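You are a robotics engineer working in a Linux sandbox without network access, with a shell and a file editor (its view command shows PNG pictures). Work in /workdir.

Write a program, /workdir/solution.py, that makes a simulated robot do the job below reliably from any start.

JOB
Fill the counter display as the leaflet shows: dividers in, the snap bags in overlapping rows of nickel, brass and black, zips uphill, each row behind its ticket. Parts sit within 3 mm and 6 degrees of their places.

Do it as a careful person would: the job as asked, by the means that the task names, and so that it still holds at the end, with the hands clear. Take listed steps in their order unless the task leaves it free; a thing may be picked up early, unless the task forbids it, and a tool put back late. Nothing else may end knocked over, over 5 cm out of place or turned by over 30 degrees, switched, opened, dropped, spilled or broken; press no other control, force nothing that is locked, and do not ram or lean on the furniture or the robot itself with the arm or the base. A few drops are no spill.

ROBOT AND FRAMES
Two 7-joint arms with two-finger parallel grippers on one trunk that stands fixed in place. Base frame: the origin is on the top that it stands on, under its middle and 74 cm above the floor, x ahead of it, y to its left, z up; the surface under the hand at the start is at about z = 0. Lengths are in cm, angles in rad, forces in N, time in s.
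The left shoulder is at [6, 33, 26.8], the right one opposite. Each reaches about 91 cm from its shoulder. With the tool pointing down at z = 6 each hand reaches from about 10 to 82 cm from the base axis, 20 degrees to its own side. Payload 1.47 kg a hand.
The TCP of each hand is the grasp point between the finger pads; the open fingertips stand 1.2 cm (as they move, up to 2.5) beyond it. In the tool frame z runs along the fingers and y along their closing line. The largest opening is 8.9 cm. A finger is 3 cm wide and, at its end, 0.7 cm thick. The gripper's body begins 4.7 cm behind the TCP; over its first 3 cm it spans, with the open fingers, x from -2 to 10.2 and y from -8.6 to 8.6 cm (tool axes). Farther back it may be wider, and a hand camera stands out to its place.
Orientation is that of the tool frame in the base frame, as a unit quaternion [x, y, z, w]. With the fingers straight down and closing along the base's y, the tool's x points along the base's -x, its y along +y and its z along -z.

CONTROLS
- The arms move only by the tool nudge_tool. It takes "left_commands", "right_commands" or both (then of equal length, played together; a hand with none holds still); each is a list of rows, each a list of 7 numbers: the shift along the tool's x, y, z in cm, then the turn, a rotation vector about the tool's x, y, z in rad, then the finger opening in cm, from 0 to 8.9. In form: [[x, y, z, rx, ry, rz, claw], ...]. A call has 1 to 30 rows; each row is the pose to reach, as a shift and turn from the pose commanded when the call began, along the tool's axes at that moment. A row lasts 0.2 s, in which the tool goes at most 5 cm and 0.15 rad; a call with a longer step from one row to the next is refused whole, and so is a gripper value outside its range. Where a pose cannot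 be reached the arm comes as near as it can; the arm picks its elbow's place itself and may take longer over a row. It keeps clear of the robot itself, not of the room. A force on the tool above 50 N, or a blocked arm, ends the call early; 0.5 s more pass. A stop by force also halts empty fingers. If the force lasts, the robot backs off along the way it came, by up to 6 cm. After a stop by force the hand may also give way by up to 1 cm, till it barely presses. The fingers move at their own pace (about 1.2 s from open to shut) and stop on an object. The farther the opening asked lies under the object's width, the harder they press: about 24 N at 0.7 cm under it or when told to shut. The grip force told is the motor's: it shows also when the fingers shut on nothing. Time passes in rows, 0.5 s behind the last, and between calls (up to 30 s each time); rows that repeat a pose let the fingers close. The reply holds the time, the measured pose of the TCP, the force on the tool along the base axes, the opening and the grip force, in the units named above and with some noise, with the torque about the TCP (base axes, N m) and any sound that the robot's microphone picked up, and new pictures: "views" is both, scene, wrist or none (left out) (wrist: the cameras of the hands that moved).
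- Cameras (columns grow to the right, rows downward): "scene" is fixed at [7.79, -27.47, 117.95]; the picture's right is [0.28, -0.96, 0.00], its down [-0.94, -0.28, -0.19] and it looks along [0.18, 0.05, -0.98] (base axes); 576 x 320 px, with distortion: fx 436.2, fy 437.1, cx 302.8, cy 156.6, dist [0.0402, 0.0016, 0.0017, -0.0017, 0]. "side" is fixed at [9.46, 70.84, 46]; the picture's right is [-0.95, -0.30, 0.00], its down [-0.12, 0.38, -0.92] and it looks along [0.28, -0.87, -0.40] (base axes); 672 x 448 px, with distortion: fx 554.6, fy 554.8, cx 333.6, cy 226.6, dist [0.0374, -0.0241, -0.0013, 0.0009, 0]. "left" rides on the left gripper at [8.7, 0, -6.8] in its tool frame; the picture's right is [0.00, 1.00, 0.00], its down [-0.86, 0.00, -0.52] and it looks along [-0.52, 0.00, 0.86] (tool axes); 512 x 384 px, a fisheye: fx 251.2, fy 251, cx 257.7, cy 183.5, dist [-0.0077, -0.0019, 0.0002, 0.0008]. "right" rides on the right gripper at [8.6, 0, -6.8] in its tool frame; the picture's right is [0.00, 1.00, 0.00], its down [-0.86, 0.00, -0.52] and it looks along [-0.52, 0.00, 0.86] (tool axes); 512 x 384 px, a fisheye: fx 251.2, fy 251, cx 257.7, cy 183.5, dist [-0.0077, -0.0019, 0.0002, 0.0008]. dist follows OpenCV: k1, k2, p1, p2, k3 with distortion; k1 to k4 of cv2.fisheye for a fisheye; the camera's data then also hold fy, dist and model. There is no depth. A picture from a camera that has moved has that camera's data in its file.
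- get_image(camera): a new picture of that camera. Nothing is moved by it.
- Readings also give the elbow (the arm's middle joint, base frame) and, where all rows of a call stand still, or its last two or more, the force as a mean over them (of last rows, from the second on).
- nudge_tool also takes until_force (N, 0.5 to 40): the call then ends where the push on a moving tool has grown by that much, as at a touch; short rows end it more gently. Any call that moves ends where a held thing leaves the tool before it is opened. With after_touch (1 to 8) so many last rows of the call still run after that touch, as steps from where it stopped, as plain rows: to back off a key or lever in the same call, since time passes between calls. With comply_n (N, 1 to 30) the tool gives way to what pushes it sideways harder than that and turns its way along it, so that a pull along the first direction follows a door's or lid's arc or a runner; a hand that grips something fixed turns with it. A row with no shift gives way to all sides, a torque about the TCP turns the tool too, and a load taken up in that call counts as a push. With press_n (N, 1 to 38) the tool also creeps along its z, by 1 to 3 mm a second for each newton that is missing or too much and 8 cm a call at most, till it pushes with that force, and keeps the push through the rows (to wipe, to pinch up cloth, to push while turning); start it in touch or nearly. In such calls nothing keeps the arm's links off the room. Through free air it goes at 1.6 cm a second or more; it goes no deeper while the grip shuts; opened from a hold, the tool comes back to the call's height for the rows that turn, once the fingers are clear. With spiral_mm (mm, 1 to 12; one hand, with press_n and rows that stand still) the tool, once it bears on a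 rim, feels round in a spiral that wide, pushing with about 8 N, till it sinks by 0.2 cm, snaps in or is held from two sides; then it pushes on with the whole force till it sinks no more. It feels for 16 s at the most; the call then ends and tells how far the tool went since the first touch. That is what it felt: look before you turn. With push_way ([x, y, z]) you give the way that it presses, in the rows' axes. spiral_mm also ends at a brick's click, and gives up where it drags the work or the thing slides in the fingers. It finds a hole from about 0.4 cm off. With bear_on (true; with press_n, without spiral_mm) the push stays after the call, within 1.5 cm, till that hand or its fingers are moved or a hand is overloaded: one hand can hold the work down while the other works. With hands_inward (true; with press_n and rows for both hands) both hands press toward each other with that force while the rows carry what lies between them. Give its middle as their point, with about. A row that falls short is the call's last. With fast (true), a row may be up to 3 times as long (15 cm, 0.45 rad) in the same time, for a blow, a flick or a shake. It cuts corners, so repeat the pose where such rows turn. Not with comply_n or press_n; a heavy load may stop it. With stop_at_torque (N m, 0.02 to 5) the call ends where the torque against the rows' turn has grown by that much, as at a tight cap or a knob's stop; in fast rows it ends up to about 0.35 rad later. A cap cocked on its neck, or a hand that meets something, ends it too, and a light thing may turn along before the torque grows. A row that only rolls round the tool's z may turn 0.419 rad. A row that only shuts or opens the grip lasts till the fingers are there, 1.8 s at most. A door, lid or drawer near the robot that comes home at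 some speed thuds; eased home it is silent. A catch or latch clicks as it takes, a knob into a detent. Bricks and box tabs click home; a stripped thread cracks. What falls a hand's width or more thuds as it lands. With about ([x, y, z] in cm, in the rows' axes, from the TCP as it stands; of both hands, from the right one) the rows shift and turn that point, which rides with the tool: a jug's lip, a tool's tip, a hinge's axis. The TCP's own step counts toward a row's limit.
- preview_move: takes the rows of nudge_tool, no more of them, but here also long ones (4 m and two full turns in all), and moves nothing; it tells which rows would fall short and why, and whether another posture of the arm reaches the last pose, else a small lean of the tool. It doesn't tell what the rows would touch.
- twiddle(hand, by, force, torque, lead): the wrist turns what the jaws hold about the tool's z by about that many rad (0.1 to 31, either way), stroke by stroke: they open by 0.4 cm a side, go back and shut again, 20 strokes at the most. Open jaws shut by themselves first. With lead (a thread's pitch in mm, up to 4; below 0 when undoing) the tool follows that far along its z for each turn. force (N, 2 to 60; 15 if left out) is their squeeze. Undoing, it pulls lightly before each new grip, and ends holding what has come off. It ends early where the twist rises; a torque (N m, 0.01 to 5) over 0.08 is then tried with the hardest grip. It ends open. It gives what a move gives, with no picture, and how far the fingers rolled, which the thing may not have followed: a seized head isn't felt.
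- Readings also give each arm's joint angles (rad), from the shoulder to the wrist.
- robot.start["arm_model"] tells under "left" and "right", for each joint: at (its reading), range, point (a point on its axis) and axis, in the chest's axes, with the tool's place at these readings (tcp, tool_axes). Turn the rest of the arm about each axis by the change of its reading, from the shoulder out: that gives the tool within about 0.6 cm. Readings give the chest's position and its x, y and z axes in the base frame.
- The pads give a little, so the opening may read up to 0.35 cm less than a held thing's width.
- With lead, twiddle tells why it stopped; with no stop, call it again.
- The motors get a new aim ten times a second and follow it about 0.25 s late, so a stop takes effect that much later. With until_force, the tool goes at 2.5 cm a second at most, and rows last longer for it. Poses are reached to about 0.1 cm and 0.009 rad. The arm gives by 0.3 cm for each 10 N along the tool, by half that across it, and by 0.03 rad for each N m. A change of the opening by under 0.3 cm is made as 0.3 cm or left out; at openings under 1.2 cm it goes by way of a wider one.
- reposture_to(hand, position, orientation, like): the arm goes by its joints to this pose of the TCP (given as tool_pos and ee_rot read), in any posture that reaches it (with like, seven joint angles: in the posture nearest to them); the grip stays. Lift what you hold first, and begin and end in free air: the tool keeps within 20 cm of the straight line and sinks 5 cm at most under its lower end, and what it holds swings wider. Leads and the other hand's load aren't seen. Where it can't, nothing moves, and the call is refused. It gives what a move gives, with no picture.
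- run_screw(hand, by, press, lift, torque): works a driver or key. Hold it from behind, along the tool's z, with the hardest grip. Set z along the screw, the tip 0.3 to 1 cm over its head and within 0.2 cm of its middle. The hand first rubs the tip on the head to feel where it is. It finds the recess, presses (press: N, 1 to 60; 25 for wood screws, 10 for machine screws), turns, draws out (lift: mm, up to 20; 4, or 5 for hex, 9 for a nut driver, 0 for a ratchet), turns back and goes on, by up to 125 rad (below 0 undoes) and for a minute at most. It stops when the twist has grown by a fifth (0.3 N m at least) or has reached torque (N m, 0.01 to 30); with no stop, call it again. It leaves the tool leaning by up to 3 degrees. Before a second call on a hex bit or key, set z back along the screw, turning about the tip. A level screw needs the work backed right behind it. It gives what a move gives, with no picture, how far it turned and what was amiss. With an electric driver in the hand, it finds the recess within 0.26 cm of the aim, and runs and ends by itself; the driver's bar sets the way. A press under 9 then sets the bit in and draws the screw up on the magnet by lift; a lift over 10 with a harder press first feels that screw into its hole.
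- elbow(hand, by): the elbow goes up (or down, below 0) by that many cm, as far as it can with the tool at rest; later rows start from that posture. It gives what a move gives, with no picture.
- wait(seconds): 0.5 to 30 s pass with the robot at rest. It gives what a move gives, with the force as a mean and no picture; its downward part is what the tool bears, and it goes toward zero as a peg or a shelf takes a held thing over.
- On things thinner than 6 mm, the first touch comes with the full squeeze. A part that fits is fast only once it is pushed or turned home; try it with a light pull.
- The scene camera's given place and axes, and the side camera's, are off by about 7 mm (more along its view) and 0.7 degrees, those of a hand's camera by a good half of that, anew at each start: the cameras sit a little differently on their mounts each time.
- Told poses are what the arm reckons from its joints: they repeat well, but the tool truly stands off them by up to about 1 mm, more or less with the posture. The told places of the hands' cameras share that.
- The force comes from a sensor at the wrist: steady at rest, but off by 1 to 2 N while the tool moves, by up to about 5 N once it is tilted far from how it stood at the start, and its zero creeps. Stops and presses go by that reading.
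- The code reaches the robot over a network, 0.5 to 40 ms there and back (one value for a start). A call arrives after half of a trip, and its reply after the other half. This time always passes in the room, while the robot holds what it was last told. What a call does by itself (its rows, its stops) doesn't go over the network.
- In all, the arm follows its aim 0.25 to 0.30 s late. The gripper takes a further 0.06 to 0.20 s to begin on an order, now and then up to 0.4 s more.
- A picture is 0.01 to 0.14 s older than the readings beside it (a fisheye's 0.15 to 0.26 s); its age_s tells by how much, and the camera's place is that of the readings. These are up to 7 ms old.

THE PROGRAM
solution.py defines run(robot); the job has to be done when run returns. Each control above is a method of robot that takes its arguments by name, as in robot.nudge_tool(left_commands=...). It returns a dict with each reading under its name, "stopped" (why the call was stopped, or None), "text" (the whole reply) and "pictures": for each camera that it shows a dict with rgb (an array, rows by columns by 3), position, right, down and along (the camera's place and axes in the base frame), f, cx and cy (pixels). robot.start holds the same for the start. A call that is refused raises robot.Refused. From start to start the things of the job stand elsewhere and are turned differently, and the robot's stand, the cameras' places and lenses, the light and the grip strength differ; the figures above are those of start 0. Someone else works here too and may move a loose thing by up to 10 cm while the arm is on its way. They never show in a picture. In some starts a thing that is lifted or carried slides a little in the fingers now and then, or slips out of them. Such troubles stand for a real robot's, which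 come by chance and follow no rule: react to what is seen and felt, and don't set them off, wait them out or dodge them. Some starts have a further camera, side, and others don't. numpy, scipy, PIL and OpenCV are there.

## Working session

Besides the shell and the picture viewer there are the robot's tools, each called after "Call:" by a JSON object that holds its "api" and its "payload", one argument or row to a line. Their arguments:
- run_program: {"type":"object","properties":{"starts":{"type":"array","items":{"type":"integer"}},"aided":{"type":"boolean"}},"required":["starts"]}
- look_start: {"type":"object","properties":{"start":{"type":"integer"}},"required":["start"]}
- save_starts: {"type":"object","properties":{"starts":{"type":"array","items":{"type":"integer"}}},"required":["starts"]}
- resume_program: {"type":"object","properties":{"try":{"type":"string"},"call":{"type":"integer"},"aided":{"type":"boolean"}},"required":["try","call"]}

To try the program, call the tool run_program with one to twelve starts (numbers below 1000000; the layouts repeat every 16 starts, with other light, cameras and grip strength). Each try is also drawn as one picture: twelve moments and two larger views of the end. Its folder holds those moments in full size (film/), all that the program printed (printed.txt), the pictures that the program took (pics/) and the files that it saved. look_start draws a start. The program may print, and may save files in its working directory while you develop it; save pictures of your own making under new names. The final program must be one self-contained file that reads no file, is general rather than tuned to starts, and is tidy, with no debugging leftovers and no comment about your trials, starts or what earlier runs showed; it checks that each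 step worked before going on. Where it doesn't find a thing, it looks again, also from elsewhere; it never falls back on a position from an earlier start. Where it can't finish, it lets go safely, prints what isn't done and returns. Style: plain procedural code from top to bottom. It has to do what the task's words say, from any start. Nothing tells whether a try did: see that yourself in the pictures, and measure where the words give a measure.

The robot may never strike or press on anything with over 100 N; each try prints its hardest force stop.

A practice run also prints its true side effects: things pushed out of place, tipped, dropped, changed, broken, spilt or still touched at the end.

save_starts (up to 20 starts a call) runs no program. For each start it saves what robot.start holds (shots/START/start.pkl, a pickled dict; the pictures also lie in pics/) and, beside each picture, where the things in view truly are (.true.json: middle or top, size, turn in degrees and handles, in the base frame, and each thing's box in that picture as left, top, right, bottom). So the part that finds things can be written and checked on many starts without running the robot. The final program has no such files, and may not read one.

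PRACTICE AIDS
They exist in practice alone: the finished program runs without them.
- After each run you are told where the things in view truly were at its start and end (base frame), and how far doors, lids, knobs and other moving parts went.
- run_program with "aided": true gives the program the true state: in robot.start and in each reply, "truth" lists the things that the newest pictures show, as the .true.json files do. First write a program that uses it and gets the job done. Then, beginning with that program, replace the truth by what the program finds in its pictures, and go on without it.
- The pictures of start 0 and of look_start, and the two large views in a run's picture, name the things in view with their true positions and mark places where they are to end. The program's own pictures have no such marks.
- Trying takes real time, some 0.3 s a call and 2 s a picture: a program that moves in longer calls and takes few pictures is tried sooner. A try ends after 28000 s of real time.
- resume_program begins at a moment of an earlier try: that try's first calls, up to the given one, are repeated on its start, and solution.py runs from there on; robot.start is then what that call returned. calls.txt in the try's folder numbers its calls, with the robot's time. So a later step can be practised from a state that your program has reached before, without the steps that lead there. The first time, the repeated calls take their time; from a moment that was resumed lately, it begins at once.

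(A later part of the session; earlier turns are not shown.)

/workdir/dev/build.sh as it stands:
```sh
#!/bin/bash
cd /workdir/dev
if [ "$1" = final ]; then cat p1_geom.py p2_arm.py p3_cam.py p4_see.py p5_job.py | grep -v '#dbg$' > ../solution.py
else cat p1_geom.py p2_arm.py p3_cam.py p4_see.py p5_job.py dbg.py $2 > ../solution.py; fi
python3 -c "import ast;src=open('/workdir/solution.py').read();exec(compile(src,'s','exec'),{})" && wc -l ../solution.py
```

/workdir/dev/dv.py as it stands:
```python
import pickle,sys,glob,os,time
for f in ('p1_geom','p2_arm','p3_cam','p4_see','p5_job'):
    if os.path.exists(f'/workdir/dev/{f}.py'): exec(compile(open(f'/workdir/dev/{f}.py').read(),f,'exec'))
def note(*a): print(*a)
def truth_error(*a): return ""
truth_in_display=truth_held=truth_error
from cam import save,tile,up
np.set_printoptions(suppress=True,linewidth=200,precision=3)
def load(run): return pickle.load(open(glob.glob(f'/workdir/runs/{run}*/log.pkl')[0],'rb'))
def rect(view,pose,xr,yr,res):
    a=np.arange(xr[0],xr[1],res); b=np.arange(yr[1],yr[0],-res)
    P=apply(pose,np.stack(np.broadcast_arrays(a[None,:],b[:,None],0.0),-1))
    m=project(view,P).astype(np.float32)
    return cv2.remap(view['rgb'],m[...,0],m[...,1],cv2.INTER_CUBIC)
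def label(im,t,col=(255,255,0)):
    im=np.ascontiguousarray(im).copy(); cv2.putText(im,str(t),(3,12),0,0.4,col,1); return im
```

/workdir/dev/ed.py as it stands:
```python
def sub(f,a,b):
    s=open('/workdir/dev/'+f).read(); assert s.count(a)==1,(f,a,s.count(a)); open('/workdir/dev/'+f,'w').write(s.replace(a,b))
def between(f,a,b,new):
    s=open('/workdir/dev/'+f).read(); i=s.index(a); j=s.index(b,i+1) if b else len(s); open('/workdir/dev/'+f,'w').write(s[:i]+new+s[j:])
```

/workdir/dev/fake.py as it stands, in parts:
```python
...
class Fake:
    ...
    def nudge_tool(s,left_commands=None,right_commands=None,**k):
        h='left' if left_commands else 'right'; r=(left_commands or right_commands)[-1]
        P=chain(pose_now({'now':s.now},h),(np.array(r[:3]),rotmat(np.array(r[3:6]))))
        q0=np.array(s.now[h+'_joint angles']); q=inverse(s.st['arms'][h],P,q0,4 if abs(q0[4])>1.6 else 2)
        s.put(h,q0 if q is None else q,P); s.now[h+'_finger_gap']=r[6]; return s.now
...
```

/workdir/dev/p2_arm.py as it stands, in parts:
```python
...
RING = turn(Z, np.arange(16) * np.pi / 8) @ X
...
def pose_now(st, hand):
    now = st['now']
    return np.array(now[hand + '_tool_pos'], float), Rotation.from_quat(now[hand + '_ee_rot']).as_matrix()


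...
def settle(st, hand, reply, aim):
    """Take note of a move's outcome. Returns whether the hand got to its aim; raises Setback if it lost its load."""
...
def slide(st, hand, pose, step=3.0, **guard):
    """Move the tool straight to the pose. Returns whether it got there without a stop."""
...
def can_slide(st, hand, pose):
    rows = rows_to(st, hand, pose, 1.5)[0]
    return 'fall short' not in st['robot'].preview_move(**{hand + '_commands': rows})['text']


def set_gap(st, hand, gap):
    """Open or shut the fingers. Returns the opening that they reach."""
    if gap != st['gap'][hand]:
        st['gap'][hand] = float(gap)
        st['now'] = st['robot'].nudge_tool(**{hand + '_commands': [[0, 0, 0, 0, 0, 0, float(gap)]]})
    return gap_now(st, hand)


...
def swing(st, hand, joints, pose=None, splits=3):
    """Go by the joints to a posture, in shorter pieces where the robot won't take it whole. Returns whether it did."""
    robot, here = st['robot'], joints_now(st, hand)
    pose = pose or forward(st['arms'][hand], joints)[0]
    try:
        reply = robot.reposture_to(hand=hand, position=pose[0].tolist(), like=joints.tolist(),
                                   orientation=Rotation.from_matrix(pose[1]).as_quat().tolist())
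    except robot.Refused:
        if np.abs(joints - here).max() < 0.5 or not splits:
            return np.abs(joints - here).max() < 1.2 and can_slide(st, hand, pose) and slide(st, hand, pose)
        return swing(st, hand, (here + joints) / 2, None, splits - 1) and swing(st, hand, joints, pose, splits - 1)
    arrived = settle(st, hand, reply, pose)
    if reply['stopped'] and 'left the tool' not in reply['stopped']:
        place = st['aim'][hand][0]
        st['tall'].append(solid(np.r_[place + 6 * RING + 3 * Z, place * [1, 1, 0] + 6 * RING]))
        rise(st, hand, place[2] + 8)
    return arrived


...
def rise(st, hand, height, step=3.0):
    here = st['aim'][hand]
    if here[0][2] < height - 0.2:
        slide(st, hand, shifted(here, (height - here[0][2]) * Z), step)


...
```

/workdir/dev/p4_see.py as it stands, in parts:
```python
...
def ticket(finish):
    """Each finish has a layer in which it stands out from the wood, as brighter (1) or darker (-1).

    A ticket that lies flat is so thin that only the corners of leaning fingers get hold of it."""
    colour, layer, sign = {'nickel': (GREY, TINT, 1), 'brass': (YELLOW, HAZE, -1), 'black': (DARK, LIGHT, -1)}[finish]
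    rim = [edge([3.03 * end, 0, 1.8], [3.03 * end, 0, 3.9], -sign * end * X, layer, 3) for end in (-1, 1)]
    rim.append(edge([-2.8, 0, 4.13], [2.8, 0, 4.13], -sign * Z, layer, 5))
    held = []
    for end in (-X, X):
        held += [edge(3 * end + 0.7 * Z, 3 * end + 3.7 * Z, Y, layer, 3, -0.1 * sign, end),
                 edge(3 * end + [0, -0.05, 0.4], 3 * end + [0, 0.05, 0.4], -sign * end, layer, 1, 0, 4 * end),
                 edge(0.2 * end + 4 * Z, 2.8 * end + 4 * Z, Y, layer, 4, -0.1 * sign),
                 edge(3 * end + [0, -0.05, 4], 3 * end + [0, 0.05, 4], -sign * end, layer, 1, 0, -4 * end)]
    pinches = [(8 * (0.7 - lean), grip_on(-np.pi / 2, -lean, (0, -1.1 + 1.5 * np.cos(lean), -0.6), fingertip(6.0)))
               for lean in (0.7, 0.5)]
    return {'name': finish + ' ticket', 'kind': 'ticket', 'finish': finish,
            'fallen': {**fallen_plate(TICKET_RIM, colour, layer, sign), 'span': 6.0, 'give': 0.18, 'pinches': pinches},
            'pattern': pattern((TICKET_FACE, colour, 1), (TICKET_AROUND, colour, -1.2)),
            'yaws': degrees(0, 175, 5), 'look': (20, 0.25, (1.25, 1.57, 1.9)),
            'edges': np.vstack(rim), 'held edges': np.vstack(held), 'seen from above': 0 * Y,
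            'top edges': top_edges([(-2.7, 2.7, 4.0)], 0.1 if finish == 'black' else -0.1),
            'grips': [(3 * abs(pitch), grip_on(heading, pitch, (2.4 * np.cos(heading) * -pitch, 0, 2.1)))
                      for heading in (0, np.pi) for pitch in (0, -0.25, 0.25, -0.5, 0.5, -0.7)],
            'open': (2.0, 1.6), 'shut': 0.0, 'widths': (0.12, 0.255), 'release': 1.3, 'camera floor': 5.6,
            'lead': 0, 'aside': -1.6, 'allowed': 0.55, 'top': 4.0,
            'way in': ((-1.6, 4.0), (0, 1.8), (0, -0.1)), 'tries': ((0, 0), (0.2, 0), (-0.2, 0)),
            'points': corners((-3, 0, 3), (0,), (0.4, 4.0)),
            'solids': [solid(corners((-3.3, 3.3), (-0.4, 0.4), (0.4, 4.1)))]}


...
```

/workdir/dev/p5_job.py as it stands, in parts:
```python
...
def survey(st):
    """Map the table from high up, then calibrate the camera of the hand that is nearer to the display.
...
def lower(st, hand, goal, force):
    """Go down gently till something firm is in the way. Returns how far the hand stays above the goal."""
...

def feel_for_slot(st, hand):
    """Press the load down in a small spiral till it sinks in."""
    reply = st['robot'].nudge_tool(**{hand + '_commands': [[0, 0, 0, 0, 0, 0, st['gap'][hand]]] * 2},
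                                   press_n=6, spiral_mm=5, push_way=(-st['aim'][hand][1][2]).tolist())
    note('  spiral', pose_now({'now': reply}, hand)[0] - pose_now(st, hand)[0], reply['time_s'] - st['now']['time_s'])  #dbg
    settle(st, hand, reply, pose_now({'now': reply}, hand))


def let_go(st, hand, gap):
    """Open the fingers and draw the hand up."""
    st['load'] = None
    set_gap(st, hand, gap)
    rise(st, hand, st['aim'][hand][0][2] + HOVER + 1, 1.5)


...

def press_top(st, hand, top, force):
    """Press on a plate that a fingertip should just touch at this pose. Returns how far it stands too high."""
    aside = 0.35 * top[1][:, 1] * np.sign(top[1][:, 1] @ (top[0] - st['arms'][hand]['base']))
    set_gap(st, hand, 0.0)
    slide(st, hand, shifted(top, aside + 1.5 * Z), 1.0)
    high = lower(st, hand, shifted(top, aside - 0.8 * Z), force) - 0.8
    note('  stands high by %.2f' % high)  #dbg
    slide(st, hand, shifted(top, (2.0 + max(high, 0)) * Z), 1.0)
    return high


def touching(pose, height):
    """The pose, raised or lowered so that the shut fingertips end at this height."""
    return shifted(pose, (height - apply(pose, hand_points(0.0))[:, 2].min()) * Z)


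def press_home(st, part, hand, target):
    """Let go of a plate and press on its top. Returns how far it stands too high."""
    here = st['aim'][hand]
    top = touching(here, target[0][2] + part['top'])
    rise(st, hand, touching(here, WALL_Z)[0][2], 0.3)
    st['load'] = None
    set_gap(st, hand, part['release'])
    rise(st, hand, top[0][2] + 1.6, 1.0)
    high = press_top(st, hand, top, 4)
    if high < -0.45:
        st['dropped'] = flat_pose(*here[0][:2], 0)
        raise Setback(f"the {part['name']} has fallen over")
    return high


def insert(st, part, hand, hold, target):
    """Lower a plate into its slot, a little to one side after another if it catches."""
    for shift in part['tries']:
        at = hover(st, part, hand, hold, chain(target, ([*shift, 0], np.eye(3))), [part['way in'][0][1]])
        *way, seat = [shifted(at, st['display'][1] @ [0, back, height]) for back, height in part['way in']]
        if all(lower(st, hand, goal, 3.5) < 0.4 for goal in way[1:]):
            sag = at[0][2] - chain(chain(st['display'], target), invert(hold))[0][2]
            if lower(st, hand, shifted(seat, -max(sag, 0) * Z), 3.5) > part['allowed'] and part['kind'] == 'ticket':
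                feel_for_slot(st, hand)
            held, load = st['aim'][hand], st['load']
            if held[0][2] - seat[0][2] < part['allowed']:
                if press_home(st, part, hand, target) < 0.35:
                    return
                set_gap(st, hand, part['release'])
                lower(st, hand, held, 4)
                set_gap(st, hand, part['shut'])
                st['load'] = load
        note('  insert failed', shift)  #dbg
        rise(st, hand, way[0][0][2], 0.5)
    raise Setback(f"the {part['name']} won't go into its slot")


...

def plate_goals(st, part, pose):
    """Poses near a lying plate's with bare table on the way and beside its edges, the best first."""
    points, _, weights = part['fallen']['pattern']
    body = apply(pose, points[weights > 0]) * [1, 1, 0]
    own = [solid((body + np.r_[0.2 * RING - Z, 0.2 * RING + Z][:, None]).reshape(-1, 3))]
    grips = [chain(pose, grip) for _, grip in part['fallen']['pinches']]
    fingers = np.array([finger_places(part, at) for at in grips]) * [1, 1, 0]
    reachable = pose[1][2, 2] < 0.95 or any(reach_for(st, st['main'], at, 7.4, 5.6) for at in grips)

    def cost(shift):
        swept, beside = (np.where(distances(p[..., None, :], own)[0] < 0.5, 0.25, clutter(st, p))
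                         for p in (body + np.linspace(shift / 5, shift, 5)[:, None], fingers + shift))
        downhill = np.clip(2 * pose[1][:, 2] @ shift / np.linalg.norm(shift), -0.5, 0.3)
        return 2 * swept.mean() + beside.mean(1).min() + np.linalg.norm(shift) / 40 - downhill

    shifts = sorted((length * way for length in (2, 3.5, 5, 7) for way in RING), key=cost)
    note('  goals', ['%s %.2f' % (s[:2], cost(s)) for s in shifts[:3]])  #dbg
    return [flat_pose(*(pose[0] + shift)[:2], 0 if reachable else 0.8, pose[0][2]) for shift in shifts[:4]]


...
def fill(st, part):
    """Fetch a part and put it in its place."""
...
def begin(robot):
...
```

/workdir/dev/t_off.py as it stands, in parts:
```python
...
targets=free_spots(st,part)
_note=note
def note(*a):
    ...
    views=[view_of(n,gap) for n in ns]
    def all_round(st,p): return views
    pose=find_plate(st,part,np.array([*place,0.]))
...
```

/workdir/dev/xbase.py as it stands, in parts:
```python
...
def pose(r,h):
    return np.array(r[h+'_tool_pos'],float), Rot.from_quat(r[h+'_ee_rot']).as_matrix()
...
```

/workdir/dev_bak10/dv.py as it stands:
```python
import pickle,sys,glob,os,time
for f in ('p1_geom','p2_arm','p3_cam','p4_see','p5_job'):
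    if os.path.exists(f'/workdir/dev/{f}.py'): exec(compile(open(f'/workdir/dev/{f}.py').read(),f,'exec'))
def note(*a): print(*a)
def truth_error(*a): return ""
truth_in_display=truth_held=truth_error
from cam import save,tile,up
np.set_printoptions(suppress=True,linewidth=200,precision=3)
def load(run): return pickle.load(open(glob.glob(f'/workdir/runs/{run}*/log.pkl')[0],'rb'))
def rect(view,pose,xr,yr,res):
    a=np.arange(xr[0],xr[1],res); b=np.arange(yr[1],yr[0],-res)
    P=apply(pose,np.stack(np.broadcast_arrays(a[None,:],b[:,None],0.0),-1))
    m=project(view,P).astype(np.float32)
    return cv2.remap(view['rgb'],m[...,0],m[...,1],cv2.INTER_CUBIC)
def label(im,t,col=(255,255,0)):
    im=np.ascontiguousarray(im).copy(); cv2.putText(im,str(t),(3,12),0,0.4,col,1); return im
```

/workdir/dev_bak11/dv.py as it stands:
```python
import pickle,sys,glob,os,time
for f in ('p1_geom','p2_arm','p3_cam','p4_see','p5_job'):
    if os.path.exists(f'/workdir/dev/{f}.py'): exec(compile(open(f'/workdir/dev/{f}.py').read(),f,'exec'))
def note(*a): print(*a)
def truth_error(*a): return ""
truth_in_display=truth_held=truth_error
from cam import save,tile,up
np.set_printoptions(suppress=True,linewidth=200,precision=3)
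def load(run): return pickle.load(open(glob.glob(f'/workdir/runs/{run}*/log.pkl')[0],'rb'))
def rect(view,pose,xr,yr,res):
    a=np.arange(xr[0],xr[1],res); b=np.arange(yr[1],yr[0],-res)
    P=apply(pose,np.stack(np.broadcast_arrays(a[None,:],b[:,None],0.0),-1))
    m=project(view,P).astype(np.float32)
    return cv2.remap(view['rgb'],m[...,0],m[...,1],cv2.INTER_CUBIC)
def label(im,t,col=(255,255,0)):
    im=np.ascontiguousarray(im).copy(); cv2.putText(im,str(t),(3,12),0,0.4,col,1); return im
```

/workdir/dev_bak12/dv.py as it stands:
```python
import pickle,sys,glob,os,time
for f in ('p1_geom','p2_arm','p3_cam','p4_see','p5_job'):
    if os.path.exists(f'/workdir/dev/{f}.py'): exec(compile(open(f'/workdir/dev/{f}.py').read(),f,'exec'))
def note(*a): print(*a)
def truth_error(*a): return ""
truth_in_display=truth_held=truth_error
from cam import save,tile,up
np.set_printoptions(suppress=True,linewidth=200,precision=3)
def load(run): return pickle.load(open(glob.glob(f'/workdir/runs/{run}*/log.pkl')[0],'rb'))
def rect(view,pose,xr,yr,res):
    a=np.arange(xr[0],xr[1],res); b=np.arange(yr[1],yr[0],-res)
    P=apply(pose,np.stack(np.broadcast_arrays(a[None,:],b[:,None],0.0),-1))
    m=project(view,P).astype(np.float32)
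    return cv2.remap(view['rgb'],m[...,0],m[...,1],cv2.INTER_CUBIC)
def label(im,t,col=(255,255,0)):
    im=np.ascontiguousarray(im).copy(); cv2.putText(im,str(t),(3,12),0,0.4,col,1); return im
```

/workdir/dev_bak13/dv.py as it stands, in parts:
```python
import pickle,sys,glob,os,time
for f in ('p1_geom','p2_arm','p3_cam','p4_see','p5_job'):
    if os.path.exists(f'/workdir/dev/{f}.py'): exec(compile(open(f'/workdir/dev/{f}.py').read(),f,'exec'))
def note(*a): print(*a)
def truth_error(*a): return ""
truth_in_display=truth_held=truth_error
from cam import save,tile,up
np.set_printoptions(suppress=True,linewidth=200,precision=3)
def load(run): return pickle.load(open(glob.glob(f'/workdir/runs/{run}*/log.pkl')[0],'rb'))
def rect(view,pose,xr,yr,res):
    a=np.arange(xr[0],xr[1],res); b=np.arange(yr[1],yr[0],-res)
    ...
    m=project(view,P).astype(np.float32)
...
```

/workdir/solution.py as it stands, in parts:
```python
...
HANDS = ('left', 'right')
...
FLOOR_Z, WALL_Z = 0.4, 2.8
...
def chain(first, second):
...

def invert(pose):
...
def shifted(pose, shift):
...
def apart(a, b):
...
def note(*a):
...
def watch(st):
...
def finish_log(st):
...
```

```bash
cd /workdir/dev; sed -i 's/^_note=note/import dv; _note=note/; s/^def truth_list(p): return ..$/dv.note=note; dv.truth_list=lambda p: ""/; s/    def all_round(st,p): return views/    dv.all_round=lambda st,p: views/' t_off.py; timeout 570 python t_off.py 2>&1 | cut -c1-200
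```

```text
  fallen [ 23.345 -20.64    0.152] up [ 0.999 -0.013 -0.043] normal [0.043 0.006 0.999] 
(422, 425, 428, 431) yaw -91 crowded [np.float32(0.03), np.float32(0.03)] {'left': [0, 0], 'right': [4, 4]} ['right', 'right']
  fallen [ 23.343 -20.654   0.192] up [ 1.    -0.006 -0.017] normal [ 0.017 -0.004  1.   ] 
(510, 513, 516, 519) yaw -90 crowded [np.float32(0.0), np.float32(0.01)] {'left': [0, 0], 'right': [4, 3]} ['right', 'right']
  fallen [ 18.728 -20.455   0.257] up [ 0.878  0.476 -0.052] normal [0.034 0.046 0.998] 
(565, 569, 572, 590) yaw -61 crowded [np.float32(0.01), np.float32(0.01)] {'left': [0, 0], 'right': [0, 0]} []
  fallen [ 16.024 -22.859   0.234] up [ 0.628  0.777 -0.038] normal [0.03  0.025 0.999] 
(692, 696, 701, 705) yaw -39 crowded [np.float32(0.0), np.float32(0.0)] {'left': [0, 0], 'right': [0, 0]} []
  fallen [ 18.477 -16.669   0.28 ] up [-0.002  1.     0.014] normal [ 0.003 -0.014  1.   ] 
(807, 819, 823, 826) yaw 0 crowded [np.float32(0.0), np.float32(0.0)] {'left': [0, 0], 'right': [4, 4]} ['right', 'right']
  fallen [ 16.243 -10.656   0.209] up [-0.619  0.786  0.012] normal [ 0.005 -0.011  1.   ] 
(835, 853, 856, 859) yaw 38 crowded [np.float32(0.0), np.float32(0.0)] {'left': [2, 2], 'right': [2, 3]} ['right', 'right', 'left', 'left']
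  fallen [18.103 -8.269  0.18 ] up [-0.99   0.143 -0.016] normal [-0.013  0.02   1.   ] 
(890, 893, 896, 899) yaw 82 crowded [np.float32(0.03), np.float32(0.02)] {'left': [2, 2], 'right': [2, 2]} ['right', 'right', 'left', 'left']
  fallen [12.113 -5.612  0.201] up [-0.989  0.146 -0.022] normal [-0.024 -0.014  1.   ] 
(910, 913, 916, 919) yaw 82 crowded [np.float32(0.0), np.float32(0.0)] {'left': [7, 0], 'right': [9, 0]} ['right', 'left']
  fallen [19.801 -4.569  0.222] up [-0.989  0.139  0.05 ] normal [0.053 0.019 0.998] 
(1042, 1045, 1048, 1051) yaw 82 crowded [np.float32(0.03), np.float32(0.01)] {'left': [2, 2], 'right': [2, 2]} ['right', 'left', 'right', 'left']
```

```bash
cd /workdir; grep -h 'STOP reposture' runs/0[34]*_start*/notes.txt | cut -d' ' -f2- | cut -c1-130 | sed 's/[0-9.]\+/N/g' | sort | uniq -c | sort -rn | head; echo; grep -h 'STOP nudge' runs/04*_start*/notes.txt | cut -d' ' -f2- | cut -c1-150 | sed 's/[0-9.]\+/N/g' | sort | uniq -c | sort -rn | head; echo; grep -h 'SETBACK' runs/04[2-57]*_start*/notes.txt | cut -d' ' -f2- | sed 's/nickel\|brass\|black/X/' | sort | uniq -c | sort -rn; ls -d runs/04[2-57]*_start* | wc -l
```

```text
     12 STOP reposture_to stopped (right hand): the held thing left the tool; the commanded pose is now the measured one
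      2 STOP reposture_to stopped (left hand): the arm was blocked (arm near the robot's body); the commanded pose is now the measured one

     56 STOP nudge_tool stopped in row N (right hand): the held thing left the tool; the commanded pose is now the measured one
     41 STOP nudge_tool stopped in row N (right hand): it sank and bears again, or is held from two sides; the commanded pose is now the measured one
      6 STOP nudge_tool stopped in row N (left hand): it sank and bears again, or is held from two sides; the commanded pose is now the measured one
      5 STOP nudge_tool stopped in row N (left hand): the arm was blocked (arm near the robot's body); the commanded pose is now the measured one
      2 STOP nudge_tool stopped in row N (left hand): the arm was blocked (forearm on the robot's body); the commanded pose is now the measured one
      1 STOP nudge_tool stopped in row N (left hand): the held thing left the tool; the commanded pose is now the measured one

     63 SETBACK the fingers missed the X bag
     26 SETBACK the X bag slipped out of the fingers
     11 SETBACK the left hand can't get there
      8 SETBACK the right hand can't get there
      4 SETBACK something is in the way of the X bag
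      3 SETBACK the X ticket is no longer where it was
      2 SETBACK the divider slipped out of the fingers
      2 SETBACK the divider doesn't sit straight in the fingers
      2 SETBACK the X ticket has fallen over
      2 SETBACK the X bag is no longer where it was
      1 SETBACK the fallen X bag is out of reach
      1 SETBACK the display keeps moving
      1 SETBACK the X ticket won't go into its slot
      1 SETBACK the X ticket slipped out of the fingers
45
```

```bash
cd /workdir/dev; cat > e38.py <<'E'
from ed import *
A,S,J='p2_arm.py','p4_see.py','p5_job.py'
sub(A,"""    if reply['stopped'] and 'left the tool' not in reply['stopped']:
""","""    if reply['stopped'] and 'left the tool' not in reply['stopped'] and "robot's body" not in reply['stopped']:
""")
sub(S,"'way in': ((-1.6, 4.0), (0, 1.8), (0, -0.1))","'way in': ((-1.6, 4.0), (0, 2.4), (0, -0.1))")
between(J,"def feel_for_slot(st, hand):","def let_go(",'''def push_in(st, part, hand, seat, sag):
    """Lower a plate to its seat, though it may have slid down in the fingers. Returns whether it is in its slot.

    A ticket that meets the pocket's rim feels round for the slot; beside the pocket it would sink deeper than in it."""
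    short = lower(st, hand, shifted(seat, -sag * Z), 3.5)
    if short < part['allowed'] or part['kind'] == 'divider':
        return short - sag < part['allowed']
    height = pose_now(st, hand)[0][2]
    reply = st['robot'].nudge_tool(**{hand + '_commands': [[0, 0, 0, 0, 0, 0, st['gap'][hand]]] * 2},
                                   press_n=6, spiral_mm=5, push_way=(-st['aim'][hand][1][2]).tolist())
    note('  spiral', pose_now({'now': reply}, hand)[0] - pose_now(st, hand)[0], reply['time_s'] - st['now']['time_s'])  #dbg
    settle(st, hand, reply, pose_now({'now': reply}, hand))
    sunk, snug = height - pose_now(st, hand)[0][2], 'two sides' in (reply['stopped'] or '')
    return sunk < 1.45 and (snug or sunk > 0.7 or short - sag - sunk < part['allowed'])


''')
between(J,"def press_top(st, hand, top, force):","def touching(",'''def press_top(st, hand, top, force):
    """Press on a plate that a fingertip should just touch at this pose. Returns how far it stands too high."""
    outward = 0.35 * top[1][:, 1] * np.sign(top[1][:, 1] @ (top[0] - st['arms'][hand]['base']))
    set_gap(st, hand, 0.0)
    for aside in (outward, -outward):
        slide(st, hand, shifted(top, aside + 1.5 * Z), 1.0)
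        high = lower(st, hand, shifted(top, aside - 0.8 * Z), force) - 0.8
        note('  stands high by %.2f' % high)  #dbg
        slide(st, hand, shifted(top, (2.0 + max(high, 0)) * Z), 1.0)
        if high > -0.45:
            break
    return high


''')
sub(J,"rise(st, hand, touching(here, WALL_Z)[0][2], 0.3)","rise(st, hand, min(touching(here, WALL_Z)[0][2], here[0][2] + 0.5), 0.3)")
between(J,"        if all(lower(st, hand, goal, 3.5) < 0.4 for goal in way[1:]):","        note('  insert failed'","""        sag = max(0, at[0][2] - chain(chain(st['display'], target), invert(hold))[0][2])
        if all(lower(st, hand, goal, 3.5) < 0.4 for goal in way[1:]) and push_in(st, part, hand, seat, sag):
            held, load = st['aim'][hand], st['load']
            if press_home(st, part, hand, target) < 0.35:
                return
            set_gap(st, hand, part['release'])
            lower(st, hand, held, 4)
            set_gap(st, hand, part['shut'])
            st['load'] = load
""")
sub(J,"""        return 2 * swept.mean() + beside.mean(1).min() + np.linalg.norm(shift) / 40 - downhill

    shifts = sorted((length * way for length in (2, 3.5, 5, 7) for way in RING), key=cost)
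""","""        return (2 * swept.mean() + beside.mean(1).min() + np.linalg.norm(shift) / 40 - downhill
                + cramped(st, pose[0] + shift))

    shifts = sorted((length * way for length in (2, 3.5, 5, 7, 10) for way in RING), key=cost)
""")
sub(J,"def plate_goals(st, part, pose):",'''def cramped(st, place):
    """A cost for a place so near an arm's column or the camera post that a leaning hand has little room there."""
    return (sum(max(0, 26 - apart(place, st['arms'][h]['base'])) for h in HANDS) + max(0, 22 - np.hypot(*place[:2]))) / 12


def plate_goals(st, part, pose):''')
E
python e38.py; grep -n "def insert" -A22 p5_job.py
cat > x_tk.py <<'E'
# dev harness: tickets only; one is gripped high (as if slid), two are dropped in front of their pockets
MODE = {}
_hover = hover
def hover(st, part, hand, hold, target, heights=()):
    at = _hover(st, part, hand, hold, target, heights)
    if MODE.pop('drop', 0):
        rng = MODE['rng']
        goal = shifted(st['aim'][hand], st['display'][1] @ [rng.uniform(-2, 2), -rng.uniform(0, 0.6), rng.uniform(0, 3)])
        if can_slide(st, hand, goal): slide(st, hand, goal)
        note('DROP', part['name'], st['aim'][hand][0])
        load, st['load'] = st['load'], None
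        set_gap(st, hand, 1.5); rise(st, hand, st['aim'][hand][0][2] + 3); set_gap(st, hand, 0.0); st['load'] = load
        settle(st, hand, st['robot'].wait(seconds=0.5), st['aim'][hand])
    return at
_grasp = grasp
def grasp(st, part, hand):
    sag = MODE.pop('sag', 0)
    if sag:
        note('SAG', sag); slide(st, hand, shifted(st['aim'][hand], sag * Z), 0.5)
    return _grasp(st, part, hand)
def run(robot):
    st = begin(robot); watch(st)
    MODE['rng'] = rng = np.random.default_rng(int(abs(robot.start['pictures']['scene']['position'][0] * 1000 + robot.start['left_tool_pos'][1] * 77)))
    try:
        survey(st)
        kinds = rng.permutation(['sag', 'sag', 'drop'])
        for finish, kind in zip(('brass', 'black', 'nickel'), kinds):
            MODE[str(kind)] = rng.uniform(0.7, 1.3); part = ticket(finish)
            try: fill(st, part); note('RECOVERED', kind, part['name'], part['failures'])
            except Setback as reason: note('GAVE UP', kind, reason)
    except Setback as reason: note('GAVE UP', reason)
    finally:
        finish_log(st)
MOST_FAILURES = 12
SWEEP = SWEEP[:3]
E
./build.sh dev x_tk.py
```

```text
380:def insert(st, part, hand, hold, target):
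381-    """Lower a plate into its slot, a little to one side after another if it catches."""
382-    for shift in part['tries']:
383-        at = hover(st, part, hand, hold, chain(target, ([*shift, 0], np.eye(3))), [part['way in'][0][1]])
384-        *way, seat = [shifted(at, st['display'][1] @ [0, back, height]) for back, height in part['way in']]
385-        sag = max(0, at[0][2] - chain(chain(st['display'], target), invert(hold))[0][2])
386-        if all(lower(st, hand, goal, 3.5) < 0.4 for goal in way[1:]) and push_in(st, part, hand, seat, sag):
387-            held, load = st['aim'][hand], st['load']
388-            if press_home(st, part, hand, target) < 0.35:
389-                return
390-            set_gap(st, hand, part['release'])
391-            lower(st, hand, held, 4)
392-            set_gap(st, hand, part['shut'])
393-            st['load'] = load
394-        note('  insert failed', shift)  #dbg
395-        rise(st, hand, way[0][0][2], 0.5)
396-    raise Setback(f"the {part['name']} won't go into its slot")
397-
398-
399-def deliver(st, part, hand, hold, target):
400-    if part['kind'] == 'bag':
401-        at = hover(st, part, hand, hold, target)
402-        if not slide(st, hand, shifted(at, 4 * Z), 1.5) or lower(st, hand, at, 4) > 1.5:
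2023 ../solution.py
```

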